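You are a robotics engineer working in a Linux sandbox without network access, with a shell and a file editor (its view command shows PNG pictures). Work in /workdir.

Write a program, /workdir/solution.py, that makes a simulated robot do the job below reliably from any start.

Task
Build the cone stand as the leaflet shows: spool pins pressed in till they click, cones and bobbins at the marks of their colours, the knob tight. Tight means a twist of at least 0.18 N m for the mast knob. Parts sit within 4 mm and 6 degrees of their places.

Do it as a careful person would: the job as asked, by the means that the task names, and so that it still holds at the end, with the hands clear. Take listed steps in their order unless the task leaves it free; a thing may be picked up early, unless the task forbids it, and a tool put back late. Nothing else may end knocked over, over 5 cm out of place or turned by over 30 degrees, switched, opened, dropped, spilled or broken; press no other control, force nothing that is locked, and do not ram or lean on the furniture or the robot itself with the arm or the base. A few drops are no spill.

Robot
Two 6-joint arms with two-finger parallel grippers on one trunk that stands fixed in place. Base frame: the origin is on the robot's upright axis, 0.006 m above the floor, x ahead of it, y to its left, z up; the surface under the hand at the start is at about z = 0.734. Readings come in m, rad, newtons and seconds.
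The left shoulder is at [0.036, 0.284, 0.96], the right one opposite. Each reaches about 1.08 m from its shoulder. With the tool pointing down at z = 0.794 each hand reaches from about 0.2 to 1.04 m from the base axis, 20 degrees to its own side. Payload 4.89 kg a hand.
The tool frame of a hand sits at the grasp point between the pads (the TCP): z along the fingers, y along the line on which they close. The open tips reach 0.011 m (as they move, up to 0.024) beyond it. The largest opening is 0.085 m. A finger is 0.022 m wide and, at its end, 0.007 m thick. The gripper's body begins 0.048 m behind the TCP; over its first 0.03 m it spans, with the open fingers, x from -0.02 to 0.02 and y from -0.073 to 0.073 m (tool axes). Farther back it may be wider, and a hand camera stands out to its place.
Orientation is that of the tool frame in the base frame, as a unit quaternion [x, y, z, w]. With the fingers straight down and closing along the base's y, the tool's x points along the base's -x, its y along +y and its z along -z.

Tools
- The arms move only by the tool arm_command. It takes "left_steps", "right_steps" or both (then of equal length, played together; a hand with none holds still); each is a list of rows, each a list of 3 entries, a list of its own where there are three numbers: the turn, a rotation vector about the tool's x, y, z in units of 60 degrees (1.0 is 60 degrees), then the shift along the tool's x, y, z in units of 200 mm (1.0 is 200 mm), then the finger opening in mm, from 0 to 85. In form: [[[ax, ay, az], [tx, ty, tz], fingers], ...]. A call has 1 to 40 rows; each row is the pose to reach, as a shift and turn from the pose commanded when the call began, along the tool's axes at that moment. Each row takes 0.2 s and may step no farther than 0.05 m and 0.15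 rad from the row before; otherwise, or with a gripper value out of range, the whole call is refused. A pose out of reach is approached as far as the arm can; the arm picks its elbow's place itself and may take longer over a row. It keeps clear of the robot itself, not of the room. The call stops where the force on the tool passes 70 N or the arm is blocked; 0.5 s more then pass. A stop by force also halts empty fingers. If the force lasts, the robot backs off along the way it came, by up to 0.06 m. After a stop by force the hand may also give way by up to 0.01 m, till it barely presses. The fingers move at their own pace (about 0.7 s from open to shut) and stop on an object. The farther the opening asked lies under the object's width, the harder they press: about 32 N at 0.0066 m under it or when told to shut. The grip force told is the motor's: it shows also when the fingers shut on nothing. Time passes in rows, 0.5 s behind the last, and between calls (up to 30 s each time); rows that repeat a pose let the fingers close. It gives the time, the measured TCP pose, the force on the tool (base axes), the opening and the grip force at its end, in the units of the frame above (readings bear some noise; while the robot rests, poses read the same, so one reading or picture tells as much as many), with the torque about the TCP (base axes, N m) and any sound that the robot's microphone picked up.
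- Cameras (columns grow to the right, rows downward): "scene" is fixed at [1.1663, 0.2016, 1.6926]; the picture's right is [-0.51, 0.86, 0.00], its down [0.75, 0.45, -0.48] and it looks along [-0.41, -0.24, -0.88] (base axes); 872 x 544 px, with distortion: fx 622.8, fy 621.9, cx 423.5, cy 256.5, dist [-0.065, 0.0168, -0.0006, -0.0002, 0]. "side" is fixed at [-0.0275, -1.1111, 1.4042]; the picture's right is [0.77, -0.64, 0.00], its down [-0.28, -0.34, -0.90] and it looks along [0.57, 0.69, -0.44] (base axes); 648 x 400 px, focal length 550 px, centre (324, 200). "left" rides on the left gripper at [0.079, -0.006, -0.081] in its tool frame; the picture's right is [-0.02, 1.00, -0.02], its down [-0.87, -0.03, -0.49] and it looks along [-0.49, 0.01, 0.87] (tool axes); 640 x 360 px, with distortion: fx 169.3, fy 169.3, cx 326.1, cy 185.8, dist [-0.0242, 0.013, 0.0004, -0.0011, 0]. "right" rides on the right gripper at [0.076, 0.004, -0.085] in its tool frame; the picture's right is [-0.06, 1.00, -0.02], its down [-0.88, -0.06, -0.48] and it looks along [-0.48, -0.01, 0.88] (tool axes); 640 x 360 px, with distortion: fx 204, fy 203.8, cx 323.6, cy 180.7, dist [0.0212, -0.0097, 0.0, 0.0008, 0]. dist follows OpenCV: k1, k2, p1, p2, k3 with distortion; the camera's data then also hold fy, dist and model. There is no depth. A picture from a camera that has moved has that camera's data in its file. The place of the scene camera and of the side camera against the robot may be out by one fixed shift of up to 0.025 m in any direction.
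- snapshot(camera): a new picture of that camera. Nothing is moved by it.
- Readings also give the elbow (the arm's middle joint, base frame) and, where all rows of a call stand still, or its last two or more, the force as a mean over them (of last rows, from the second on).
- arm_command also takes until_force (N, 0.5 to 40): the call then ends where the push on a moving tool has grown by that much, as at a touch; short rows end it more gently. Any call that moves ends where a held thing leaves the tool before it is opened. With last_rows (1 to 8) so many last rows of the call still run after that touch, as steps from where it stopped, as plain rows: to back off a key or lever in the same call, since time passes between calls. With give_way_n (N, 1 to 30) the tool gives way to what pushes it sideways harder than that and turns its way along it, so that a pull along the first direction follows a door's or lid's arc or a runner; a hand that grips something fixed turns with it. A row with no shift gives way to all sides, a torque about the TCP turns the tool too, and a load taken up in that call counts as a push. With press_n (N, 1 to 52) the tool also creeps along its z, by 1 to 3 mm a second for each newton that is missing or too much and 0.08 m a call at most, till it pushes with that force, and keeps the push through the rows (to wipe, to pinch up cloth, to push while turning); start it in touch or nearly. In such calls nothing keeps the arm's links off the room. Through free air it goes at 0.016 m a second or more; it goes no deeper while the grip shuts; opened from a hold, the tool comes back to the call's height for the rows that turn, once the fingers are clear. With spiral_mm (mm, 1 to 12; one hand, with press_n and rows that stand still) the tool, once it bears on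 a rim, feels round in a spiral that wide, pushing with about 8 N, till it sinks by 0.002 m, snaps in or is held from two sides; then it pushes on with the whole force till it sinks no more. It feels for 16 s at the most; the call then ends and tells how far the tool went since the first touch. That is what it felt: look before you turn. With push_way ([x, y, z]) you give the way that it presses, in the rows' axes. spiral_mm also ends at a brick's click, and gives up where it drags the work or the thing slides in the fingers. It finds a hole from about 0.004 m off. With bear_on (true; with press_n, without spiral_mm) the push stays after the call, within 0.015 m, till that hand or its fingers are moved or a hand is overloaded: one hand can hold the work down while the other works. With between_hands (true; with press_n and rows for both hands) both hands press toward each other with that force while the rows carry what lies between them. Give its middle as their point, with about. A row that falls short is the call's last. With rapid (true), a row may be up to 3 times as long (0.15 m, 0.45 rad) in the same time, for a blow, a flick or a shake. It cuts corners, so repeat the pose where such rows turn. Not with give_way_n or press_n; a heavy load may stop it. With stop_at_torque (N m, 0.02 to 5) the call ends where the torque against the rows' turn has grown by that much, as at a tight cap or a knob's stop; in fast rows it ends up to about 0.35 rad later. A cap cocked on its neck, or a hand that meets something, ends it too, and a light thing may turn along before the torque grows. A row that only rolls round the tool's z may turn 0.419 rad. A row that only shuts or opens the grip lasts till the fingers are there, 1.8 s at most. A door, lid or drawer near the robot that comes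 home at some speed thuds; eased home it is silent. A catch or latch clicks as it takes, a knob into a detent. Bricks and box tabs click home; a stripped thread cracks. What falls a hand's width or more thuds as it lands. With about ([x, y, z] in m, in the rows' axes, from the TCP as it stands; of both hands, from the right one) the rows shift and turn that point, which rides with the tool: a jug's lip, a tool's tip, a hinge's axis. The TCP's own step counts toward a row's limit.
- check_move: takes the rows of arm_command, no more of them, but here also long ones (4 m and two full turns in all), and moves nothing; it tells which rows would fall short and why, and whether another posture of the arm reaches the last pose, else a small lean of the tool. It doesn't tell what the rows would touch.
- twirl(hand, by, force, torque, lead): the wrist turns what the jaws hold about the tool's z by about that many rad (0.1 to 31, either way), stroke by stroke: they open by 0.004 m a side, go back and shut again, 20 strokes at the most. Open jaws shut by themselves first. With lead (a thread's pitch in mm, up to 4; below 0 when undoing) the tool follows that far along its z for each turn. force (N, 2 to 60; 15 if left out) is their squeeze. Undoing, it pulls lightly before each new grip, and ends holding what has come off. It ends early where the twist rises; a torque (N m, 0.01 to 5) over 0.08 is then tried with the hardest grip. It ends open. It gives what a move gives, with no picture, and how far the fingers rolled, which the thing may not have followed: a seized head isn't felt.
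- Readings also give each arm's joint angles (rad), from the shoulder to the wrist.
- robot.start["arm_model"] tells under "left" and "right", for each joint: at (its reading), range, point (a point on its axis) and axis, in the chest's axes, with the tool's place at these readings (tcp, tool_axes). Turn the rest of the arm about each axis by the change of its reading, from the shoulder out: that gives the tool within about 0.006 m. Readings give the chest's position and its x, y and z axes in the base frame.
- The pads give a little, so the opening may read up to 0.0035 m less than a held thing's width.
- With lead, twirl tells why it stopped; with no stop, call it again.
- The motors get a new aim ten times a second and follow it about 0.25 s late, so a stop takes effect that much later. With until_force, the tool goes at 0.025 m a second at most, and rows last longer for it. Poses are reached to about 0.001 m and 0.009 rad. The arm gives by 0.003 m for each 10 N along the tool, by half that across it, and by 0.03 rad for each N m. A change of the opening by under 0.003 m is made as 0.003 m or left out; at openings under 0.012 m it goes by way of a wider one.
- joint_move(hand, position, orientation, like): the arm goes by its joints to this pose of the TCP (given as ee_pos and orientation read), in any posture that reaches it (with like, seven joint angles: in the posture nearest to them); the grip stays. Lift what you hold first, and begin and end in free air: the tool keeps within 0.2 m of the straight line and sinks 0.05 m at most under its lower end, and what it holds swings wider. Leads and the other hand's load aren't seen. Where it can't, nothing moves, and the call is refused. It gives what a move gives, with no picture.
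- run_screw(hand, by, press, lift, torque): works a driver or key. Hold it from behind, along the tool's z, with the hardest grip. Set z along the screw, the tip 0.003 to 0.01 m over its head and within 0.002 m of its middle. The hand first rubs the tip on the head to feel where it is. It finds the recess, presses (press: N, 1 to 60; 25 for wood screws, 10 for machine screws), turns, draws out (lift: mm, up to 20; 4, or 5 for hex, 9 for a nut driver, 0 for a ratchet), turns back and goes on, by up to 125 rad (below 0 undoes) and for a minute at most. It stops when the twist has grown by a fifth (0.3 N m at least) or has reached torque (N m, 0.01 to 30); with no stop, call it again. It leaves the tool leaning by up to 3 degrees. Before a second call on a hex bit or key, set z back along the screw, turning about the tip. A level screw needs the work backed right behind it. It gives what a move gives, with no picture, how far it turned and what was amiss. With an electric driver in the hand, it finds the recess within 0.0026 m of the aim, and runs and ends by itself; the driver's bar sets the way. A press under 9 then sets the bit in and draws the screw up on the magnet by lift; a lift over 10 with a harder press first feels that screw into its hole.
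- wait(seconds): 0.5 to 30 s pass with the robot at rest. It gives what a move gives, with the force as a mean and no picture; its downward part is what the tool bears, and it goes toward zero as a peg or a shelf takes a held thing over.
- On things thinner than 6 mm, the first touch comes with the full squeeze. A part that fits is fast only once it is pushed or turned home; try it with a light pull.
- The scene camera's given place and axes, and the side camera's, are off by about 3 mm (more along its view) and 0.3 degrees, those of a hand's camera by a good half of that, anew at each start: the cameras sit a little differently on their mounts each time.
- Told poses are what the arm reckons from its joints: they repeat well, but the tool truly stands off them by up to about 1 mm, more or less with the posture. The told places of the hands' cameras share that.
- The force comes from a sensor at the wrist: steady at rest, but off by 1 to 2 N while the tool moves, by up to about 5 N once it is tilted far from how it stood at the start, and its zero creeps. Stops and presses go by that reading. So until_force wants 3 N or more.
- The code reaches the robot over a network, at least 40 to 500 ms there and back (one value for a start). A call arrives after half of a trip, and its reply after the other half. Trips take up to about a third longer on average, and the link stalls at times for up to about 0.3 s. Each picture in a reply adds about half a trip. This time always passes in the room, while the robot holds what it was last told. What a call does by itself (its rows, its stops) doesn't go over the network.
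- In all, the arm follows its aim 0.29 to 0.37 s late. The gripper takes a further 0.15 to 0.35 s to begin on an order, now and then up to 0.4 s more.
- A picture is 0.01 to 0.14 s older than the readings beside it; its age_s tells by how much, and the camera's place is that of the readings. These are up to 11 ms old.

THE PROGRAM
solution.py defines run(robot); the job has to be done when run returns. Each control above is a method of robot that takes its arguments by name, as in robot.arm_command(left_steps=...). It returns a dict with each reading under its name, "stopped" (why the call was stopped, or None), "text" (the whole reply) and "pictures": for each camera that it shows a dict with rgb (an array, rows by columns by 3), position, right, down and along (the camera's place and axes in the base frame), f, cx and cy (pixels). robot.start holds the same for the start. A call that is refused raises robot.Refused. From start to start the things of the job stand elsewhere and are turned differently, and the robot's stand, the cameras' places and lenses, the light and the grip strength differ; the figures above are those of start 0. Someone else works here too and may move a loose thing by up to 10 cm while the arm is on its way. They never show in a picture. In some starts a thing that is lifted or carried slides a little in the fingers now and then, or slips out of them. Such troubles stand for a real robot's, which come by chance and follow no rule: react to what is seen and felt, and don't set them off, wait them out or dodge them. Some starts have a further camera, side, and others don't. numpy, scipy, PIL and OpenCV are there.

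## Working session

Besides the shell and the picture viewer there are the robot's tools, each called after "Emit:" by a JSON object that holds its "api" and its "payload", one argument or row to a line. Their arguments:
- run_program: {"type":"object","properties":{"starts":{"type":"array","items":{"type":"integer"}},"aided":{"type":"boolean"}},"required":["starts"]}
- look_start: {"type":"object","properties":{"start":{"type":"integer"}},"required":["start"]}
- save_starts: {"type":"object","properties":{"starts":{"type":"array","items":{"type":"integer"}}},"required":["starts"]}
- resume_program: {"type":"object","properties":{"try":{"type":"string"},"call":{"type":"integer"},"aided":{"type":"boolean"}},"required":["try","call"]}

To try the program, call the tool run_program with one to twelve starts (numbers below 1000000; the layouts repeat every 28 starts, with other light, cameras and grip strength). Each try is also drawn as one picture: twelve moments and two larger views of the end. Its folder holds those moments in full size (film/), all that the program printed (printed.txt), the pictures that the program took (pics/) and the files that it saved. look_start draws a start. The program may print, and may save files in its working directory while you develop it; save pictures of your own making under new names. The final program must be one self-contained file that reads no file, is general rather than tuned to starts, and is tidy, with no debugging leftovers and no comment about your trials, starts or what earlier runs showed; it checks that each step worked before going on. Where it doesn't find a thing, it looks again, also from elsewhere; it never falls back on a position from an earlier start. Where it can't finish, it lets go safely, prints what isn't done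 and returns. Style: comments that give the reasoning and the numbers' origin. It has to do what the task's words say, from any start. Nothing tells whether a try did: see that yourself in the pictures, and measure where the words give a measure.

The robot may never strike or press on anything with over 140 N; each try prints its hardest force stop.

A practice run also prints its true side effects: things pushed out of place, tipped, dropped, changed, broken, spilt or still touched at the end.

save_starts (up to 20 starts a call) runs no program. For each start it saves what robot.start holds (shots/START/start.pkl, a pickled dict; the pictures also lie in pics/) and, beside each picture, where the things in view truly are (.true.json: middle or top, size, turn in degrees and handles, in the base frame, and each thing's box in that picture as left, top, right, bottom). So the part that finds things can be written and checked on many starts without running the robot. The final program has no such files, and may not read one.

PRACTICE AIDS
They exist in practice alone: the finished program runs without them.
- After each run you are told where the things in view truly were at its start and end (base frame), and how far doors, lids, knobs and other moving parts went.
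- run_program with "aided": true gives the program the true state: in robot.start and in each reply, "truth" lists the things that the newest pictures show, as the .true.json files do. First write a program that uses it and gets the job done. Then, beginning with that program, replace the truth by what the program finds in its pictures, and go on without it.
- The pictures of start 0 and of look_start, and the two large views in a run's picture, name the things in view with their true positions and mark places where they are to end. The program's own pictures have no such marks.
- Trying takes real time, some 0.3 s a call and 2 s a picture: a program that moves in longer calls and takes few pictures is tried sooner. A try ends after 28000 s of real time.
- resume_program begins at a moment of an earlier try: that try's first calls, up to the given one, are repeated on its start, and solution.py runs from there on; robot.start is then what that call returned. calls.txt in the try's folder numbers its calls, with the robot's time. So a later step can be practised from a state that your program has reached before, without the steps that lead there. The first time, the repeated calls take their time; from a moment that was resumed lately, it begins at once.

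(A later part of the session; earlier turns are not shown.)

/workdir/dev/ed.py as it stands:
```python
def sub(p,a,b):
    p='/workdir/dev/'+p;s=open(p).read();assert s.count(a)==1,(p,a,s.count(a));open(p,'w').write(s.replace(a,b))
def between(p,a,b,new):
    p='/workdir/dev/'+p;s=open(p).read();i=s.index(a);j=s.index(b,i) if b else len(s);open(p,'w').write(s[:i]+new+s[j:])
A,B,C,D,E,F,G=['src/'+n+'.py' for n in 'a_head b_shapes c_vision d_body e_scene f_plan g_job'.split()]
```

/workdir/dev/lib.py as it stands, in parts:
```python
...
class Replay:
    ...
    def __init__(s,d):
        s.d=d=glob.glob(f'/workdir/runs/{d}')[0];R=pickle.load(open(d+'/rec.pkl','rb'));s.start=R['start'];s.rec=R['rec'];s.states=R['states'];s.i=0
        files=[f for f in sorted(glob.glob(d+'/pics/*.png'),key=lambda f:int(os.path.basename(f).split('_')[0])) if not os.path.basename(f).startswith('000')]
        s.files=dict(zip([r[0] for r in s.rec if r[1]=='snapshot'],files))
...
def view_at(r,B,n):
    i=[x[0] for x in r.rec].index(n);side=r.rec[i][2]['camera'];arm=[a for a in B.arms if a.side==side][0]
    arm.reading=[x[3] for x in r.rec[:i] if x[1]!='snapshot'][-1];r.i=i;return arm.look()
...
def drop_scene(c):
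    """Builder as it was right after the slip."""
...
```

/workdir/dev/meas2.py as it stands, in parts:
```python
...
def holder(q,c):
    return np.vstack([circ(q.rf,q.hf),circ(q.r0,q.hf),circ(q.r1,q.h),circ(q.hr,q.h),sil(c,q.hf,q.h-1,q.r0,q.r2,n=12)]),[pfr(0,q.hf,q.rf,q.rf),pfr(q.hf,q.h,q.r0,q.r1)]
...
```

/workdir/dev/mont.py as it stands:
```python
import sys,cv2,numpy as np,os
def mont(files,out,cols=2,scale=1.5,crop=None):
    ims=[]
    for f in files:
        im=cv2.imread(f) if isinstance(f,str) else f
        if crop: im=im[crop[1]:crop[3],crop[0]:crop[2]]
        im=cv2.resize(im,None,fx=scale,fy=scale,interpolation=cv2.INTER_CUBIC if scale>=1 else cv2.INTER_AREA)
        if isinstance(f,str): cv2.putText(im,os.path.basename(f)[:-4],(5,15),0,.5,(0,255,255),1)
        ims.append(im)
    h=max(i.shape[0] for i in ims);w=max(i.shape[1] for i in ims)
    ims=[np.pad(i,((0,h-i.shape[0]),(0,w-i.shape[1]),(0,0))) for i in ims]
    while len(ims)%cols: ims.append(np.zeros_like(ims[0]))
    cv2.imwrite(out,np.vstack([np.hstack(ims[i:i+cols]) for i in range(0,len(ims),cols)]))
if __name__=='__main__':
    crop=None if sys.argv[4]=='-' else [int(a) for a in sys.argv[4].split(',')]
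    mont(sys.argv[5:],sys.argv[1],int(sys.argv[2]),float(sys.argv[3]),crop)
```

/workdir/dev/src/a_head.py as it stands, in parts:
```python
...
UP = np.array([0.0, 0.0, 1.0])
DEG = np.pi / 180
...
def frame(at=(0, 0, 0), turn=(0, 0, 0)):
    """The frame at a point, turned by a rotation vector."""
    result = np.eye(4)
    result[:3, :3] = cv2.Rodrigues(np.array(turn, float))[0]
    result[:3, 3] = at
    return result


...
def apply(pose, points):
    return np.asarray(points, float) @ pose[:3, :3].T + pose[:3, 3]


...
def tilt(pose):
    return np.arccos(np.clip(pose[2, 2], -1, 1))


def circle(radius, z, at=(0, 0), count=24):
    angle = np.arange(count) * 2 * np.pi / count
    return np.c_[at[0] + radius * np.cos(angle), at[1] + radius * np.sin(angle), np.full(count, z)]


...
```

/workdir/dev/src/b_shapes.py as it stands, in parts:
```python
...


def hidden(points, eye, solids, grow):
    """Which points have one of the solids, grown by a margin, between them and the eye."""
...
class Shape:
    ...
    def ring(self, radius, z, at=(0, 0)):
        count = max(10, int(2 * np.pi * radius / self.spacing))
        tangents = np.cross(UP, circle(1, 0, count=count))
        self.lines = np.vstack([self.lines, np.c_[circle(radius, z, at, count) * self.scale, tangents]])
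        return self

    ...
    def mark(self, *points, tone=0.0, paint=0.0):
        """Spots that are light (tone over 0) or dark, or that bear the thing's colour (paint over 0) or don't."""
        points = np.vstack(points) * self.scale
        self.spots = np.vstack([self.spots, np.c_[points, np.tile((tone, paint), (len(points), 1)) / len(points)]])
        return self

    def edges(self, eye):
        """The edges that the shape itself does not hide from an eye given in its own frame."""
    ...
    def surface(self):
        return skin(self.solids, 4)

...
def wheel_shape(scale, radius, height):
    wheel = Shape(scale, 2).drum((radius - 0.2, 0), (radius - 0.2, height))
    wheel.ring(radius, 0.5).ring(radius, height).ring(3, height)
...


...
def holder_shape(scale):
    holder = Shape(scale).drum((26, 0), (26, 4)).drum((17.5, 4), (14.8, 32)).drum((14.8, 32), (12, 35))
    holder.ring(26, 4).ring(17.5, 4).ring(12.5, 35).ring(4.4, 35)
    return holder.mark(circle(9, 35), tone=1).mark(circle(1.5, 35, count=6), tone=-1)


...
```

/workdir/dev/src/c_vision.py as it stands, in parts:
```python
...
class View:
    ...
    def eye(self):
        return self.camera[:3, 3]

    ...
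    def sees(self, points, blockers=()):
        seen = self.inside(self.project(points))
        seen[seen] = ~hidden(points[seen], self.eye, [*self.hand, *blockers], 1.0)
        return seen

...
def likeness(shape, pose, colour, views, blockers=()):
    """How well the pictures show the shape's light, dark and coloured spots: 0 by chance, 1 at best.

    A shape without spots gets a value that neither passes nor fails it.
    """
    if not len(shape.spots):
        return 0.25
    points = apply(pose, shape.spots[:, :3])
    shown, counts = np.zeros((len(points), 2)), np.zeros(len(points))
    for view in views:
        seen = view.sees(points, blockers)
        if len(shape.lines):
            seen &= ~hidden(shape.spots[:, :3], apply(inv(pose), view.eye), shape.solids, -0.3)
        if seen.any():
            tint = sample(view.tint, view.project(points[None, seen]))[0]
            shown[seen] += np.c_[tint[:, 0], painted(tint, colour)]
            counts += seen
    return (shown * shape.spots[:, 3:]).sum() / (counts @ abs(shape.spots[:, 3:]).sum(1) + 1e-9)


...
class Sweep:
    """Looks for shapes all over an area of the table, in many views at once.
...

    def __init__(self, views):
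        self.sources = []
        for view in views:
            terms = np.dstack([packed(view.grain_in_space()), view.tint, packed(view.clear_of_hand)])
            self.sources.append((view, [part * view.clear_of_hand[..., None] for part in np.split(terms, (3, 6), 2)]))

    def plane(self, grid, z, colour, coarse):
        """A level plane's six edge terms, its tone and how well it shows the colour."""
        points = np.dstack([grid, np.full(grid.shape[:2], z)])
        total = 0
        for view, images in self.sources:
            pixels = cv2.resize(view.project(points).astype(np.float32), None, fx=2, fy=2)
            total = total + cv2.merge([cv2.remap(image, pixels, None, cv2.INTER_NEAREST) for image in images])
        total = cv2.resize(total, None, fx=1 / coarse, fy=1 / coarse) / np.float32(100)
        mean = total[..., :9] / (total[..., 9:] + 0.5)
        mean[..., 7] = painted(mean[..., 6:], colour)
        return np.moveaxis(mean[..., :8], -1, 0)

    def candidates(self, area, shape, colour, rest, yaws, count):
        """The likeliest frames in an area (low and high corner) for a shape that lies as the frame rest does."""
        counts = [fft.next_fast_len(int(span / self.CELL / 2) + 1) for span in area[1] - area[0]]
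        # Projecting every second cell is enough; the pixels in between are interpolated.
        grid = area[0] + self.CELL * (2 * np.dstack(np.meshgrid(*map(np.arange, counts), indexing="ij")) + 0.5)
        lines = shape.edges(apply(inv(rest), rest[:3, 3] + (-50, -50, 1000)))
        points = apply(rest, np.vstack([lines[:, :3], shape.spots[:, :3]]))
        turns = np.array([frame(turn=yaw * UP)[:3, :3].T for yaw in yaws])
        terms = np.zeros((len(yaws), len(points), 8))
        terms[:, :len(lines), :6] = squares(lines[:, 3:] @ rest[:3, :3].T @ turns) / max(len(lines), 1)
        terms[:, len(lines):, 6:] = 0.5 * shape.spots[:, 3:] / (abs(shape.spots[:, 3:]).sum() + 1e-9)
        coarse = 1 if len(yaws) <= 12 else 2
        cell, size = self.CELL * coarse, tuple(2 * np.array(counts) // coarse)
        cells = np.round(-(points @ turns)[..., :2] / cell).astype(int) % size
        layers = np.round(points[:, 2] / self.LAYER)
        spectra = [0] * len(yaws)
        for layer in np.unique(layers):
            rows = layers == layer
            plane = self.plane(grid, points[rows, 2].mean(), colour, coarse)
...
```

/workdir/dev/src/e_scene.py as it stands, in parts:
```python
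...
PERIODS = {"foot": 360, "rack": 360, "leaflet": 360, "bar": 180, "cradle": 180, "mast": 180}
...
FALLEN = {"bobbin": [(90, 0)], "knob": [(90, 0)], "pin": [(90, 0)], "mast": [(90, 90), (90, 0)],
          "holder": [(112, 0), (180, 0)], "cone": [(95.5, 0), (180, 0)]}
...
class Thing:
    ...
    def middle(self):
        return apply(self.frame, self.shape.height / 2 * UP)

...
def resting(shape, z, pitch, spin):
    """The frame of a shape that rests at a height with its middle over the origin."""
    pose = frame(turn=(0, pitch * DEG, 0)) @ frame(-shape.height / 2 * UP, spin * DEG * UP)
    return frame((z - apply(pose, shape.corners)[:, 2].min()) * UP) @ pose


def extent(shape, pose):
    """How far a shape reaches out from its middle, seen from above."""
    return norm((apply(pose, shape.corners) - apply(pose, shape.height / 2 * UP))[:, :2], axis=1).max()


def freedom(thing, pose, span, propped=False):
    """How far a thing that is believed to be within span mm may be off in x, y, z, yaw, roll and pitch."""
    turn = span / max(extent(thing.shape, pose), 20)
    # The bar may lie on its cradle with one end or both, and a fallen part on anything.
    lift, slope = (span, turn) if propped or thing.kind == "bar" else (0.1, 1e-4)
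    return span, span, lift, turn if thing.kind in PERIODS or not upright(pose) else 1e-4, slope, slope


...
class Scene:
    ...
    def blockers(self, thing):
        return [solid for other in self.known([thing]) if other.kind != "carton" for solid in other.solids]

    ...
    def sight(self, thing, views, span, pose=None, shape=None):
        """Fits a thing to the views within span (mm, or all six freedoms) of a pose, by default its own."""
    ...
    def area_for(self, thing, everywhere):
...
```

View /workdir/v/m.png

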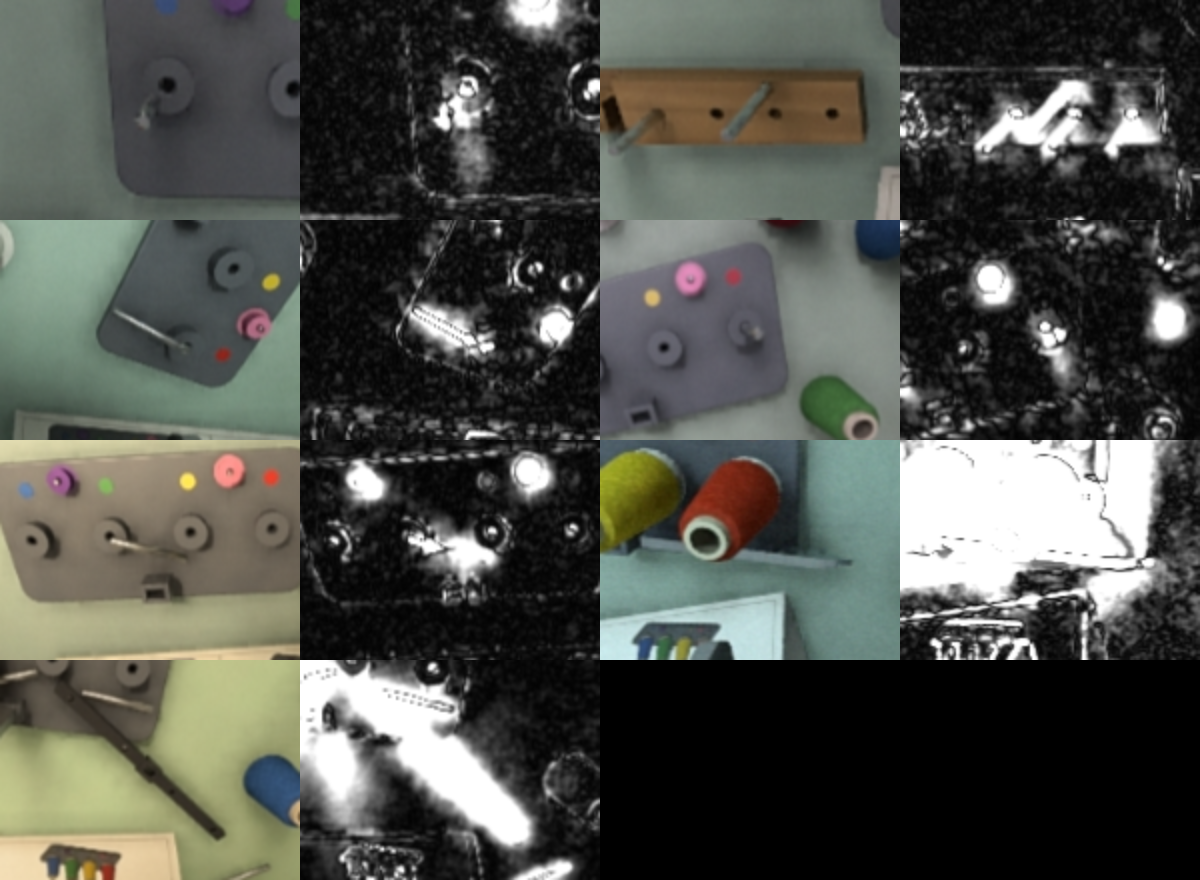

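```bash
cd /workdir; export OMP_NUM_THREADS=1; cat > /tmp/tp.py <<'EOF'
exec(open('/workdir/dev/lib.py').read())
from multiprocessing import Pool
C=pickle.load(open('/tmp/drops.pkl','rb'))
def go(i):
    c=C[i];t=c['truth']
    if not t: return None,''
    r,B,part=drop_scene(c);S=B.scene;p=1e3*np.array(t['centre']);V=[view_at(r,B,n) for n in c['close']];W=[view_at(r,B,n) for n in c['extra']];o=[]
    for az in range(0,360,10 if t['tilt']%180>2 or part.kind in PERIODS else 360):
        for spin in ((0,90) if part.kind in PERIODS else (0,)):
            P=frame(p,az*DEG*UP)@frame(turn=(0,t['tilt']*DEG,0))@frame(-part.shape.height/2*UP,spin*DEG*UP)
            o.append(S.sight(part,V,(.8,.8,.8,.06,.02,.02),P))
    x=max(o,key=lambda x:x.merit*min(x.share,1));m=lambda U:S.sight(part,U,.5,x.frame).merit if U else -1
    return x.frame,'%d %s t%d: %.2f sh%.1f wide %.2f before %.2f'%(i,part.kind,t['tilt'],x.merit,x.share,m(W),m(S.first_views))
with Pool(2) as p: R=p.map(go,range(len(C)),1)
for c,x in zip(C,R): c['pose']=x[0]
pickle.dump(C,open('/tmp/drops.pkl','wb'))
L=[x[1] for x in sorted(R,key=lambda x:x[1].split()[1:2]) if x[1]]
for a,b in zip(L[:len(L)//2+1],L[len(L)//2+1:]+['','']): print(a.ljust(60),b)
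EOF
time python /tmp/tp.py
```

```text
8 bar t90: 0.20 sh2.8 wide 0.18 before 0.01                  54 holder t0: 0.79 sh3.0 wide -1.00 before 0.00
38 bar t0: 0.85 sh2.9 wide 0.74 before -0.00                 55 holder t0: 0.82 sh3.0 wide -1.00 before 0.00
53 bar t175: 0.35 sh3.0 wide 0.29 before -0.00               59 holder t31: 0.90 sh3.0 wide -1.00 before 0.00
62 bar t104: 0.30 sh2.7 wide 0.41 before 0.01                60 holder t5: 0.93 sh3.0 wide -1.00 before -0.00
69 bar t173: 0.36 sh2.9 wide 0.31 before -0.00               7 mast t0: 0.59 sh2.9 wide 0.58 before 0.16
0 bobbin t180: 0.46 sh3.0 wide -1.00 before 0.00             16 mast t90: 0.73 sh1.8 wide 0.52 before 0.14
11 bobbin t0: 0.98 sh3.0 wide -1.00 before 0.02              20 mast t0: 0.61 sh2.6 wide 0.62 before 0.12
17 bobbin t90: 0.62 sh3.0 wide -1.00 before 0.00             26 mast t95: 0.63 sh2.9 wide 0.58 before 0.11
21 bobbin t0: 0.98 sh2.3 wide -1.00 before -0.00             37 mast t0: 0.61 sh3.0 wide 0.70 before 0.13
27 bobbin t180: 0.44 sh3.0 wide -1.00 before -0.00           45 mast t0: 0.44 sh2.3 wide 0.58 before 0.13
28 bobbin t0: 0.82 sh2.7 wide -1.00 before 0.29              48 mast t90: 0.54 sh2.9 wide 0.49 before 0.06
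49 bobbin t0: 0.70 sh1.9 wide -1.00 before 0.14              56 mast t90: 0.65 sh2.9 wide 0.69 before 0.25
57 bobbin t90: 0.60 sh3.0 wide -1.00 before 0.00             1 pin t0: 0.63 sh2.9 wide 0.66 before 0.09
64 bobbin t0: 0.96 sh3.0 wide -1.00 before 0.00              2 pin t0: 0.79 sh3.0 wide 0.60 before 0.25
5 cone t0: 0.96 sh3.0 wide -1.00 before -0.00                18 pin t90: 0.60 sh3.0 wide 0.48 before 0.12
35 cone t0: 0.94 sh2.7 wide -1.00 before 0.13                29 pin t106: 0.55 sh3.0 wide 0.56 before 0.10
36 cone t94: 0.83 sh2.6 wide -1.00 before 0.00               30 pin t0: 0.80 sh3.0 wide 0.76 before 0.06
43 cone t94: 0.83 sh3.0 wide -1.00 before 0.09               39 pin t0: 0.50 sh2.8 wide 0.55 before 0.05
44 cone t94: 0.75 sh2.9 wide -1.00 before 0.00               40 pin t90: 0.60 sh3.0 wide 0.60 before 0.04
68 cone t94: 0.65 sh2.5 wide -1.00 before 0.00               41 pin t177: 0.49 sh2.4 wide -1.00 before 0.02
6 holder t0: 0.85 sh3.0 wide -1.00 before 0.00               46 pin t69: 0.70 sh3.0 wide 0.66 before 0.14
14 holder t26: 0.99 sh3.0 wide -1.00 before -0.00            50 pin t105: 0.47 sh3.0 wide 0.38 before 0.12
15 holder t112: 0.46 sh3.0 wide -1.00 before -0.00           51 pin t103: 0.56 sh3.0 wide 0.43 before 0.15
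24 holder t0: 0.81 sh3.0 wide -1.00 before -0.00             58 pin t1: 0.62 sh2.8 wide 0.60 before 0.05
25 holder t5: 0.75 sh3.0 wide -1.00 before -0.00             61 pin t179: 0.61 sh2.4 wide -1.00 before -0.00
33 holder t0: 0.93 sh3.0 wide -1.00 before -0.00             65 pin t90: 0.56 sh3.0 wide 0.67 before 0.16
34 holder t112: 0.44 sh3.0 wide -1.00 before 0.00            66 pin t90: 0.62 sh2.2 wide 0.49 before 0.08
42 holder t0: 0.84 sh3.0 wide -1.00 before 0.00              67 pin t90: 0.70 sh3.0 wide 0.74 before 0.05
47 holder t22: 0.93 sh2.9 wide -1.00 before -0.00            
real	1m26.692s
user	2m43.428s
sys	0m3.949s
```

```bash
cd /workdir; export OMP_NUM_THREADS=1; rm -rf dev/src_v3; cp -r dev/src dev/src_v3; cat > /tmp/e5.py <<'EOF'
exec(open('/workdir/dev/ed.py').read())
sub(B,'''    return wheel.mark(circle(radius - 4.5, height), paint=1).mark(circle(radius + 12, height), paint=-0.5)
''','''    wheel.mark(circle(radius - 4.5, 0), paint=1).mark(circle(radius - 4.5, height), paint=1)
    return wheel.mark(circle(radius + 12, height), paint=-0.5)
''')
sub(B,'''    holder.ring(26, 4).ring(17.5, 4).ring(12.5, 35).ring(4.4, 35)
    return holder.mark(circle(9, 35), tone=1).mark(circle(1.5, 35, count=6), tone=-1)
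''','''    for z in (0, 35):
        holder.ring(4.4, z).mark(circle(9, z), tone=1).mark(circle(1.5, z, count=6), tone=-1)
    return holder.ring(26, 4).ring(17.5, 4).ring(12.5, 35).ring(25.3, 0)
''')
sub(C,'''    A shape without spots gets a value that neither passes nor fails it.
    """
    if not len(shape.spots):
        return 0.25
''','''    Where no spot is in view, the value neither passes nor fails the shape.
    """
''')
sub(C,"return (shown * shape.spots[:, 3:]).sum() / (counts @ abs(shape.spots[:, 3:]).sum(1) + 1e-9)",
"return (shown * shape.spots[:, 3:]).sum() / (counts @ abs(shape.spots[:, 3:]).sum(1)) if counts.any() else 0.25")
sub(C,'''        lines = shape.edges(apply(inv(rest), rest[:3, 3] + (-50, -50, 1000)))
        points = apply(rest, np.vstack([lines[:, :3], shape.spots[:, :3]]))
''','''        eye = apply(inv(rest), rest[:3, 3] + (-50, -50, 1000))
        lines = shape.edges(eye)
        spots = shape.spots[~hidden(shape.spots[:, :3], eye, shape.solids if len(lines) else [], -0.3)]
        points = apply(rest, np.vstack([lines[:, :3], spots[:, :3]]))
''')
sub(C,"0.5 * shape.spots[:, 3:] / (abs(shape.spots[:, 3:]).sum() + 1e-9)","0.5 * spots[:, 3:] / (abs(spots[:, 3:]).sum() + 1e-9)")
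sub(C,'''    def __init__(self, views):
        self.sources = []
''','''    def __init__(self, views, earlier=()):
        """Edges that earlier views show as well are left out."""
        self.sources, self.earlier = [], Sweep(earlier) if earlier else None
''')
sub(C,'''        return np.moveaxis(mean[..., :8], -1, 0)
''','''        terms = np.moveaxis(mean[..., :8], -1, 0)
        if self.earlier:
            terms[:6] -= self.earlier.plane(grid, z, colour, coarse)[:6]
        return terms
''')
EOF
python /tmp/e5.py; cat > /tmp/fg.py <<'EOF'
exec(open('/workdir/dev/lib.py').read())
from multiprocessing import Pool
C=pickle.load(open('/tmp/drops.pkl','rb'))
FALLEN['bar']=[(90,90),(180,0)]
def rests(S,t):
    for a in [(0,0)]+FALLEN[t.kind]:
        flat=resting(t.shape,0,*a);span=np.ptp(apply(flat,t.shape.corners),axis=0)[:2];ax=np.eye(3)[span.argmin() if np.ptp(span)>1 else 1]
        for lift,rise in ((0,0),(14,0),(27,0),(0,15),(0,-15),(14,15),(14,-15)):
            if rise and span.max()<40: continue
            if rise<0 and (t.kind in('pin','bar') or a[0]%180==0): continue
            P=frame(turn=ax*rise/(.75*span.max()))@flat
            yield frame((S.table+lift*S.scale-apply(P,t.shape.corners)[:,2].min())*UP)@P,(360 if a[0]%180 or rise else PERIODS.get(t.kind,1))
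def go(i):
    c=C[i];r,B,t=drop_scene(c);S=B.scene;V=[view_at(r,B,n) for n in c['close']];W=[view_at(r,B,n) for n in c['extra']];t0=time.process_time()
    near=[k for k,w in enumerate(S.first_views) if w.sees(np.r_[t.middle[:2],S.table][None])[0]];near=sorted(near,key=lambda k:norm(S.first_views[k].eye-t.middle))[:7]
    W0=[S.first_views[k] for k in near];W=[W[k] for k in near] if W else []
    sw=Sweep(V+W,W0);area=S.area_for(t,False);bl=S.blockers(t);out=[];n=0;tsw=0
    for rest,period in rests(S,t):
        yaws=np.arange(-period/2*DEG,period/2*DEG,min(7/extent(t.shape,rest),.3));a=time.process_time();cs=sw.candidates(area,t.shape,t.colour,rest,yaws,8);tsw+=time.process_time()-a
        for k,P in enumerate(cs):
            pts=apply(P,t.shape.surface[::3])
            if buried(pts,bl,3).mean()>.1 or not (pts[:,2].min()<S.table+8 or buried(pts-5*UP,bl,-3).any()) or likeness(t.shape,P,t.colour,V+W,bl)<.06: continue
            x=S.sight(t,V+W,freedom(t,P,3,True),P);n+=1
            if x.merit>.3:
                x=max(x,S.sight(t,V+W,freedom(t,P,3,True),x.frame),key=lambda x:x.merit)
                if x.share>1:
                    e=norm(apply(x.frame,t.shape.height/2*UP)-1e3*np.array(c['truth']['centre'])) if c['truth'] else -1
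                    out.append((x.merit,S.sight(t,W0,.5,x.frame).merit,e,tilt(x.frame)/DEG,k))
    out.sort(key=lambda o:o[1]-o[0]);f=lambda o:'%.2f-%.2f e%.0f t%.0f #%d'%o
    if not out: return '%d none'%i
    oth=[o for o in out if abs(o[2]-out[0][2])>12][:1] if c['truth'] else out[1:2]
    return '%d %s t%s: %s | %s | n%d cpu %.0f/%.0f'%(i,t.kind,c['truth'] and c['truth']['tilt'],f(out[0]),' '.join(map(f,oth)),n,tsw,time.process_time()-t0)
I=[i for k in sys.argv[1:] for i,c in enumerate(C) if c['kind']==k and (c['extra'] or (c['truth'] and c['truth']['tilt']%180>3 and k!='pin'))]
with Pool(2) as p:
    for x in p.imap(go,I): print(x,flush=True)
EOF
time python /tmp/fg.py pin mast bar holder
```

```text
1 pin t0: 0.62-0.07 e1 t1 #1 | 0.55-0.05 e14 t1 #0 | n35 cpu 4/14
2 pin t0: 0.69-0.10 e89 t96 #2 | 0.68-0.15 e1 t0 #1 | n35 cpu 3/13
3 pin tNone: 0.58-0.06 e-1 t100 #0 | 0.57-0.06 e-1 t109 #0 | n39 cpu 3/11
12 pin tNone: 0.39-0.09 e-1 t70 #0 | 0.34-0.08 e-1 t74 #1 | n37 cpu 3/11
18 pin t90: 0.51-0.01 e128 t1 #0 | 0.52-0.07 e1 t88 #0 | n29 cpu 3/13
19 pin tNone: 0.55-0.04 e-1 t8 #3 | 0.53-0.06 e-1 t89 #0 | n32 cpu 3/13
22 pin tNone: 0.58-0.05 e-1 t87 #0 | 0.46-0.06 e-1 t4 #7 | n39 cpu 4/13
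29 pin t106: 0.52-0.06 e3 t90 #0 | 0.62-0.54 e151 t103 #3 | n19 cpu 4/11
30 pin t0: 0.79-0.06 e1 t0 #0 | 0.56-0.08 e118 t107 #0 | n34 cpu 3/9
31 pin tNone: 0.67-0.10 e-1 t94 #0 | 0.66-0.09 e-1 t86 #0 | n44 cpu 4/12
39 pin t0: 0.54-0.04 e1 t1 #0 | 0.44-0.05 e23 t2 #4 | n38 cpu 3/11
40 pin t90: 0.63-0.03 e2 t91 #0 | 0.64-0.07 e42 t94 #0 | n37 cpu 3/10
46 pin t69: 0.70-0.10 e1 t111 #0 | 0.34--0.00 e57 t2 #2 | n41 cpu 3/10
50 pin t105: 0.50-0.14 e2 t107 #0 | 0.44-0.16 e14 t92 #1 | n25 cpu 3/9
51 pin t103: 0.56-0.16 e1 t109 #0 | 0.50-0.17 e19 t95 #1 | n26 cpu 3/10
52 pin tNone: 0.56-0.09 e-1 t93 #2 | 0.47-0.03 e-1 t97 #1 | n30 cpu 3/10
58 pin t1: 0.61-0.06 e1 t1 #0 | 0.58-0.04 e20 t2 #1 | n38 cpu 3/12
65 pin t90: 0.68-0.16 e1 t91 #0 | 0.35-0.26 e229 t15 #1 | n39 cpu 3/13
66 pin t90: 0.77-0.20 e285 t90 #1 | 0.56-0.07 e7 t94 #1 | n40 cpu 3/12
67 pin t90: 0.72-0.03 e1 t91 #1 | 0.76-0.20 e112 t91 #2 | n36 cpu 3/11
7 mast t0: 0.59-0.14 e0 t0 #0 | 0.48-0.26 e158 t92 #7 | n76 cpu 26/41
16 mast t90: 0.58-0.07 e166 t90 #0 | 0.59-0.17 e180 t91 #3 | n106 cpu 29/64
20 mast t0: 0.47-0.11 e12 t0 #2 | 0.35-0.12 e144 t91 #5 | n63 cpu 27/43
26 mast t95: 0.62-0.08 e3 t96 #0 | 0.54-0.11 e17 t95 #1 | n80 cpu 37/65
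37 mast t0: 0.34-0.10 e290 t5 #0 |  | n32 cpu 29/35
45 mast t0: 0.52-0.12 e1 t0 #0 | 0.43-0.10 e15 t0 #1 | n80 cpu 34/55
48 mast t90: 0.70-0.07 e1 t90 #2 | 0.58-0.06 e18 t93 #0 | n90 cpu 26/54
56 mast t90: 0.54-0.23 e4 t86 #7 | 0.50-0.21 e22 t95 #0 | n68 cpu 30/50
8 bar t90: 0.47-0.13 e2 t175 #4 | 0.40-0.11 e25 t170 #7 | n57 cpu 13/25
38 bar t0: 0.79--0.00 e1 t2 #0 | 0.55-0.01 e79 t1 #1 | n40 cpu 11/23
53 bar t175: 0.62-0.08 e2 t176 #0 | 0.47-0.09 e15 t176 #1 | n43 cpu 13/27
62 bar t104: 0.50-0.12 e3 t171 #1 | 0.34-0.00 e96 t178 #0 | n48 cpu 11/22
69 bar t173: 0.63-0.09 e1 t176 #0 | 0.51-0.10 e13 t177 #1 | n50 cpu 11/28
14 holder t26: 1.00--0.01 e1 t26 #1 | 0.38--0.00 e14 t119 #2 | n40 cpu 4/8
15 holder t112: 0.81-0.00 e1 t112 #0 | 0.52-0.07 e167 t116 #2 | n47 cpu 4/10
25 holder t5: 0.75--0.00 e1 t4 #1 | 0.39-0.00 e147 t1 #2 | n41 cpu 4/9
34 holder t112: 0.33-0.00 e9 t155 #2 | 0.37-0.19 e144 t112 #3 | n49 cpu 4/10
47 holder t22: 0.93--0.00 e1 t22 #0 | 0.42--0.00 e13 t158 #1 | n59 cpu 4/11
59 holder t31: 0.90-0.00 e1 t32 #0 | 0.48-0.00 e56 t6 #2 | n40 cpu 4/9
60 holder t5: 0.93--0.00 e1 t6 #1 | 0.84-0.00 e43 t0 #0 | n31 cpu 4/10
real	7m12.382s
user	14m2.111s
sys	0m5.589s
```

```bash
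cd /workdir && ls && ls dev dev/src && wc -l dev/src/*.py && cat dev/build.sh
```

```text
dev
pics
runs
shots
solution.py
start0
v
dev:
base.py
build.sh
calls.py
collect1.py
crops.py
drops.py
dry.py
ed.py
feas.py
handm.py
kin.py
knob.py
lg
lib.py
m1.py
m2.py
meas.py
meas2.py
merits.py
mkscenes.py
mksurvey.py
mont.py
pics.py
plantest.py
scenes
slips.py
sm
src
src_v1
src_v2
src_v3
vis.py
wrap.py
x_drop.py
x_thumb.py

dev/src:
a_head.py
b_shapes.py
c_vision.py
d_body.py
e_scene.py
f_plan.py
g_job.py
    83 dev/src/a_head.py
   222 dev/src/b_shapes.py
   322 dev/src/c_vision.py
   274 dev/src/d_body.py
   354 dev/src/e_scene.py
   232 dev/src/f_plan.py
   646 dev/src/g_job.py
  2133 total
#!/bin/bash
# build.sh [final | extra files...]
cd /workdir
if [ "$1" = final ]; then cat dev/src/*.py > solution.py; else cat dev/src/*.py dev/wrap.py "$@" > solution.py; fi
python -c "import solution" && wc -l solution.py
```

```bash
cd /workdir && cat dev/src/a_head.py dev/src/b_shapes.py
```

```text
"""Builds the cone stand in the leaflet's order.

Bobbins, spool pins, cone holders, cones, mast, guide bar, knob.

Every thing has a small model of convex solids and edges. The models are matched
to the hand cameras' pictures to find the things, to see how a part sits in the
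fingers and to check its seat, and they make the height map in which grips and
paths are planned. Lengths are in mm, angles in rad and forces in N; frames are
4 x 4 matrices.
"""
import copy
import itertools
from collections import namedtuple
from functools import cached_property, lru_cache

import cv2
import numpy as np
from numpy.linalg import inv, norm
from scipy import fft, ndimage
from scipy.optimize import linear_sum_assignment
from scipy.spatial import ConvexHull
from scipy.spatial.transform import Rotation

UP = np.array([0.0, 0.0, 1.0])
DEG = np.pi / 180


class Setback(Exception):
    """A step did not work out; after a new look it may be tried again."""


class Jam(Setback):
    """The held part does not go into its seat."""


class Bump(Setback):
    """The arm has met something on a way that was taken to be clear."""


# ---------------------------------------------------------------- frames

def frame(at=(0, 0, 0), turn=(0, 0, 0)):
    """The frame at a point, turned by a rotation vector."""
    result = np.eye(4)
    result[:3, :3] = cv2.Rodrigues(np.array(turn, float))[0]
    result[:3, 3] = at
    return result


def zoom(scale):
    return np.diag([scale, scale, scale, 1.0])


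def apply(pose, points):
    return np.asarray(points, float) @ pose[:3, :3].T + pose[:3, 3]


def unit(vectors):
    return vectors / (norm(vectors, axis=-1, keepdims=True) + 1e-12)


def wrap(angle, period=2 * np.pi):
    return (angle + period / 2) % period - period / 2


def heading(pose):
    return np.arctan2(pose[1, 0], pose[0, 0])


def tilt(pose):
    return np.arccos(np.clip(pose[2, 2], -1, 1))


def circle(radius, z, at=(0, 0), count=24):
    angle = np.arange(count) * 2 * np.pi / count
    return np.c_[at[0] + radius * np.cos(angle), at[1] + radius * np.sin(angle), np.full(count, z)]


def oblong(half_x, half_y, z, at=(0, 0)):
    return np.array([(at[0] + i * half_x, at[1] + j * half_y, z)
                     for i, j in ((1, 1), (-1, 1), (-1, -1), (1, -1))], float)


# ---------------------------------------------------------------- models

class Solid:
    """A convex body, as corners and as bounding planes (normal, offset)."""

    def __init__(self, corners, planes=None):
        self.corners = np.asarray(corners, float)
        self.planes = np.unique(ConvexHull(self.corners).equations.round(5), axis=0) if planes is None else planes
        self.middle = (self.corners.min(0) + self.corners.max(0)) / 2
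        self.radius = norm(self.corners - self.middle, axis=1).max()

    def moved(self, pose):
        return Solid(apply(pose, self.corners), self.planes @ inv(pose))


def buried(points, solids, depth):
    """Which points lie that deep inside one of the solids."""
    return np.any([(points @ solid.planes[:, :3].T + solid.planes[:, 3] < -depth).all(1) for solid in solids], 0)


def hidden(points, eye, solids, grow):
    """Which points have one of the solids, grown by a margin, between them and the eye."""
    result = np.zeros(len(points), bool)
    rays = eye - points
    along = unit(rays)
    for solid in solids:
        offset = eye - solid.middle
        near = np.flatnonzero(offset @ offset - (along @ offset) ** 2 < (solid.radius + 2 * abs(grow)) ** 2)
        if len(near):
            normals = solid.planes[:, :3].T
            rate = rays[near] @ normals + 1e-9
            crossing = (grow - points[near] @ normals - solid.planes[:, 3]) / rate
            enters = np.where(rate < 0, crossing, 0).max(1)
            leaves = np.where(rate > 0, crossing, 1).min(1)
            result[near] |= enters < leaves
    return result


class Shape:
    """A thing's solids, its edges (rows of point and tangent) and its spots (point, tone, paint)."""

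    def __init__(self, scale=1.0, spacing=3.0):
        self.scale, self.spacing = scale, spacing
        self.solids, self.drums = [], []
        self.lines = np.zeros((0, 6))
        self.spots = np.zeros((0, 5))

    def stroke(self, start, end):
        count = max(2, int(norm(end - start) / self.spacing))
        share = np.linspace(0, 1, count + 2)[1:-1, None]
        return np.c_[(start + share * (end - start)) * self.scale, np.tile(unit(end - start), (count, 1))]

    def line(self, start, end):
        self.lines = np.vstack([self.lines, self.stroke(np.array(start, float), np.array(end, float))])
        return self

    def loop(self, corners):
        for start, end in zip(corners, np.roll(corners, 1, axis=0)):
            self.line(start, end)
        return self

    def ring(self, radius, z, at=(0, 0)):
        count = max(10, int(2 * np.pi * radius / self.spacing))
        tangents = np.cross(UP, circle(1, 0, count=count))
        self.lines = np.vstack([self.lines, np.c_[circle(radius, z, at, count) * self.scale, tangents]])
        return self

    def body(self, *corners):
        self.solids.append(Solid(np.vstack(corners) * self.scale))
        return self

    def drum(self, low, high, at=(0, 0)):
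        """A round body between two (radius, z); its outline depends on the viewer."""
        self.drums.append((low, high, np.array(at, float)))
        return self.body(circle(*low, at), circle(*high, at))

    def block(self, half_x, half_y, bottom, top, at=(0, 0)):
        low, high = oblong(half_x, half_y, bottom, at), oblong(half_x, half_y, top, at)
        for start, end in zip(low, high):
            self.line(start, end)
        return self.loop(low).loop(high).body(low, high)

    def mark(self, *points, tone=0.0, paint=0.0):
        """Spots that are light (tone over 0) or dark, or that bear the thing's colour (paint over 0) or don't."""
        points = np.vstack(points) * self.scale
        self.spots = np.vstack([self.spots, np.c_[points, np.tile((tone, paint), (len(points), 1)) / len(points)]])
        return self

    def edges(self, eye):
        """The edges that the shape itself does not hide from an eye given in its own frame."""
        found = [self.lines]
        for (r0, z0), (r1, z1), at in self.drums:
            away = eye / self.scale - (*at, z0)
            facing = (r0 + (r1 - r0) / (z1 - z0) * away[2]) / (norm(away[:2]) + 1e-9)
            if abs(facing) < 1:
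                for angle in np.arctan2(away[1], away[0]) + np.arccos(facing) * np.array([-1, 1]):
                    out = np.array([np.cos(angle), np.sin(angle)])
                    found.append(self.stroke(np.r_[at + r0 * out, z0], np.r_[at + r1 * out, z1]))
        found = np.vstack(found)
        return found[~hidden(found[:, :3], eye, self.solids, -0.15)]

    @cached_property
    def corners(self):
        return np.vstack([solid.corners for solid in self.solids])

    @cached_property
    def surface(self):
        return skin(self.solids, 4)

    @cached_property
    def height(self):
        return self.corners[:, 2].max()

    @cached_property
    def radius(self):
        return norm(self.corners[:, :2], axis=1).max()


# The kit's nominal measures, taken from close-up pictures. All of its parts share one
# scale, which is measured on the foot. Each origin is the middle of the underside.
PLATE_TOP, BOSS_TOP, SOCKET_TOP = 14, 30, 44
BOSSES = [(78 * k, -2.5) for k in (-1.5, -0.5, 0.5, 1.5)]
DOTS = [(x, -47.5) for x, _ in BOSSES]
PEGS = [(-78, -54.5), (78, -54.5)]
SOCKET = (0, 53.5)
MAST_SHOULDER = 165
RACK_PINS = [(47 + 40 * k - 82, 0, 5) for k in range(4)]
RACK_MAST = (-82, 0, 5)


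def foot_shape(scale):
    foot = Shape(scale, 4)
    rounded = [circle(18, z, at[:2], 16) for at in oblong(137, 54.5, 0) for z in (0, PLATE_TOP - 1)]
    foot.body(*rounded).body(oblong(140, 70, 0), oblong(140, 70, PLATE_TOP))
    for side in (-1, 1):
        foot.line((-135, 72.5 * side, 13), (135, 72.5 * side, 13)).line((155 * side, -53, 13), (155 * side, 53, 13))
    for boss, dot in zip(BOSSES, DOTS):
        foot.drum((16, PLATE_TOP), (16, BOSS_TOP), boss).ring(16, PLATE_TOP, boss).ring(16, BOSS_TOP, boss)
        foot.ring(4.3, BOSS_TOP, boss).ring(7, 14.3, dot)
    for peg in PEGS:
        foot.drum((2.5, PLATE_TOP), (2.5, 35), peg).ring(10.8, 14.3, peg).ring(14, 14.3, peg)
    return foot.block(14.3, 10.3, PLATE_TOP, SOCKET_TOP, SOCKET).loop(oblong(9.3, 5.3, SOCKET_TOP, SOCKET))


def bar_shape(scale):
    # Long straight edges are found all over the room, so the hub and the white eyelets get most of the points.
    bar = Shape(scale, 10).block(135, 7, 0, 12)
    bar.spacing = 2
    bar.block(12.25, 9.75, 0, 12).loop(oblong(6.25, 3.9, 12))
    for x, _ in BOSSES:
        bar.ring(5, 13, (x, 0)).ring(2.4, 13, (x, 0))
        bar.mark(circle(3.5, 13, (x, 0), 6), tone=1).mark((x - 12, 0, 12), (x + 12, 0, 12), tone=-1)
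    return bar.line((135, -7, 12), (135, 7, 12)).line((-135, -7, 12), (-135, 7, 12))


def wheel_shape(scale, radius, height):
    wheel = Shape(scale, 2).drum((radius - 0.2, 0), (radius - 0.2, height))
    wheel.ring(radius, 0.5).ring(radius, height).ring(3, height)
    wheel.mark(circle(radius - 4.5, 0), paint=1).mark(circle(radius - 4.5, height), paint=1)
    return wheel.mark(circle(radius + 12, height), paint=-0.5)


def pin_shape(scale):
    pin = Shape(scale, 2).drum((3.9, 2), (3.9, 73)).drum((2, 0), (3.9, 2)).drum((3.9, 73), (2, 75))
    return pin.ring(3.4, 1).ring(3.4, 74)


def holder_shape(scale):
    holder = Shape(scale).drum((26, 0), (26, 4)).drum((17.5, 4), (14.8, 32)).drum((14.8, 32), (12, 35))
    for z in (0, 35):
        holder.ring(4.4, z).mark(circle(9, z), tone=1).mark(circle(1.5, z, count=6), tone=-1)
    return holder.ring(26, 4).ring(17.5, 4).ring(12.5, 35).ring(25.3, 0)


def cone_shape(scale):
    cone = Shape(scale).drum((22, 0), (21, 10)).drum((28.2, 10), (20.7, 88)).drum((14, 88), (13, 100))
    cone.ring(28.2, 10).ring(20.7, 88).ring(13, 100).ring(9.3, 100)
    return cone.mark(circle(22.6, 70), circle(18, 88), paint=1)


def mast_shape(scale):
    mast = Shape(scale, 4).block(9, 5, 0, MAST_SHOULDER)
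    mast.spacing = 1.5
    return mast.block(6, 3.75, MAST_SHOULDER, 175.5).drum((2.6, 175.5), (2.6, 190)).ring(2.3, 190)


def rack_shape(scale):
    rack = Shape(scale, 5).block(82.5, 25, 0, 24.5, (22.5, 0)).block(22.5, 25, 0, 4, (-82.5, 0))
    rack.block(14.6, 10.8, 4, 29, RACK_MAST)
    return rack.mark(*[oblong(x, 16, 24.5, (22.5, 0)) for x in (15, 45, 75)], paint=1)


def cradle_shape(scale, upturned):
    plate, ridge = ((10, 14), (0, 10)) if upturned else ((0, 4), (4, 14))
    cradle = Shape(scale, 5).block(90, 25, *plate).block(5, 25, *ridge, (-70, 0)).block(5, 25, *ridge, (70, 0))
    return cradle.mark(*[oblong(x, 16, plate[1]) for x in (15, 45, 84)], paint=1)


def leaflet_shape():
    """An A3 sheet (420 x 297) that leans back by 30 degrees on a strut; its lower part is in view."""
    leaflet = Shape(1, 8).body([(x, y, z) for x, z in ((0, 0), (0, 2), (148, 259), (220, 0)) for y in (-210, 210)])
    return leaflet.line((0, -210, 2), (0, 210, 2)).line((0, -210, 2), (74, -210, 130.5)).line((0, 210, 2), (74, 210, 130.5))


def carton_shape():
    """The carton is only to be avoided: room for it on any face, round the middle of its colour."""
    carton = Shape().body(circle(90, 0, count=12), circle(90, 140, count=12))
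    return carton.mark(*[circle(radius, z, count=8) for radius in (10, 25) for z in (25, 50)], paint=1)


@lru_cache(maxsize=None)
def shapes_of(kind, scale):
    """The shapes in which a kind of thing may show on the table."""
    if kind == "cradle":
        return [cradle_shape(scale, False), cradle_shape(scale, True)]
    makers = {"foot": foot_shape, "bar": bar_shape, "pin": pin_shape, "holder": holder_shape, "cone": cone_shape,
              "mast": mast_shape, "rack": rack_shape,
              "bobbin": lambda s: wheel_shape(s, 10.5, 12), "knob": lambda s: wheel_shape(s, 13.3, 14.5),
              "leaflet": lambda s: leaflet_shape(), "carton": lambda s: carton_shape()}
    return [makers[kind](scale)]
```

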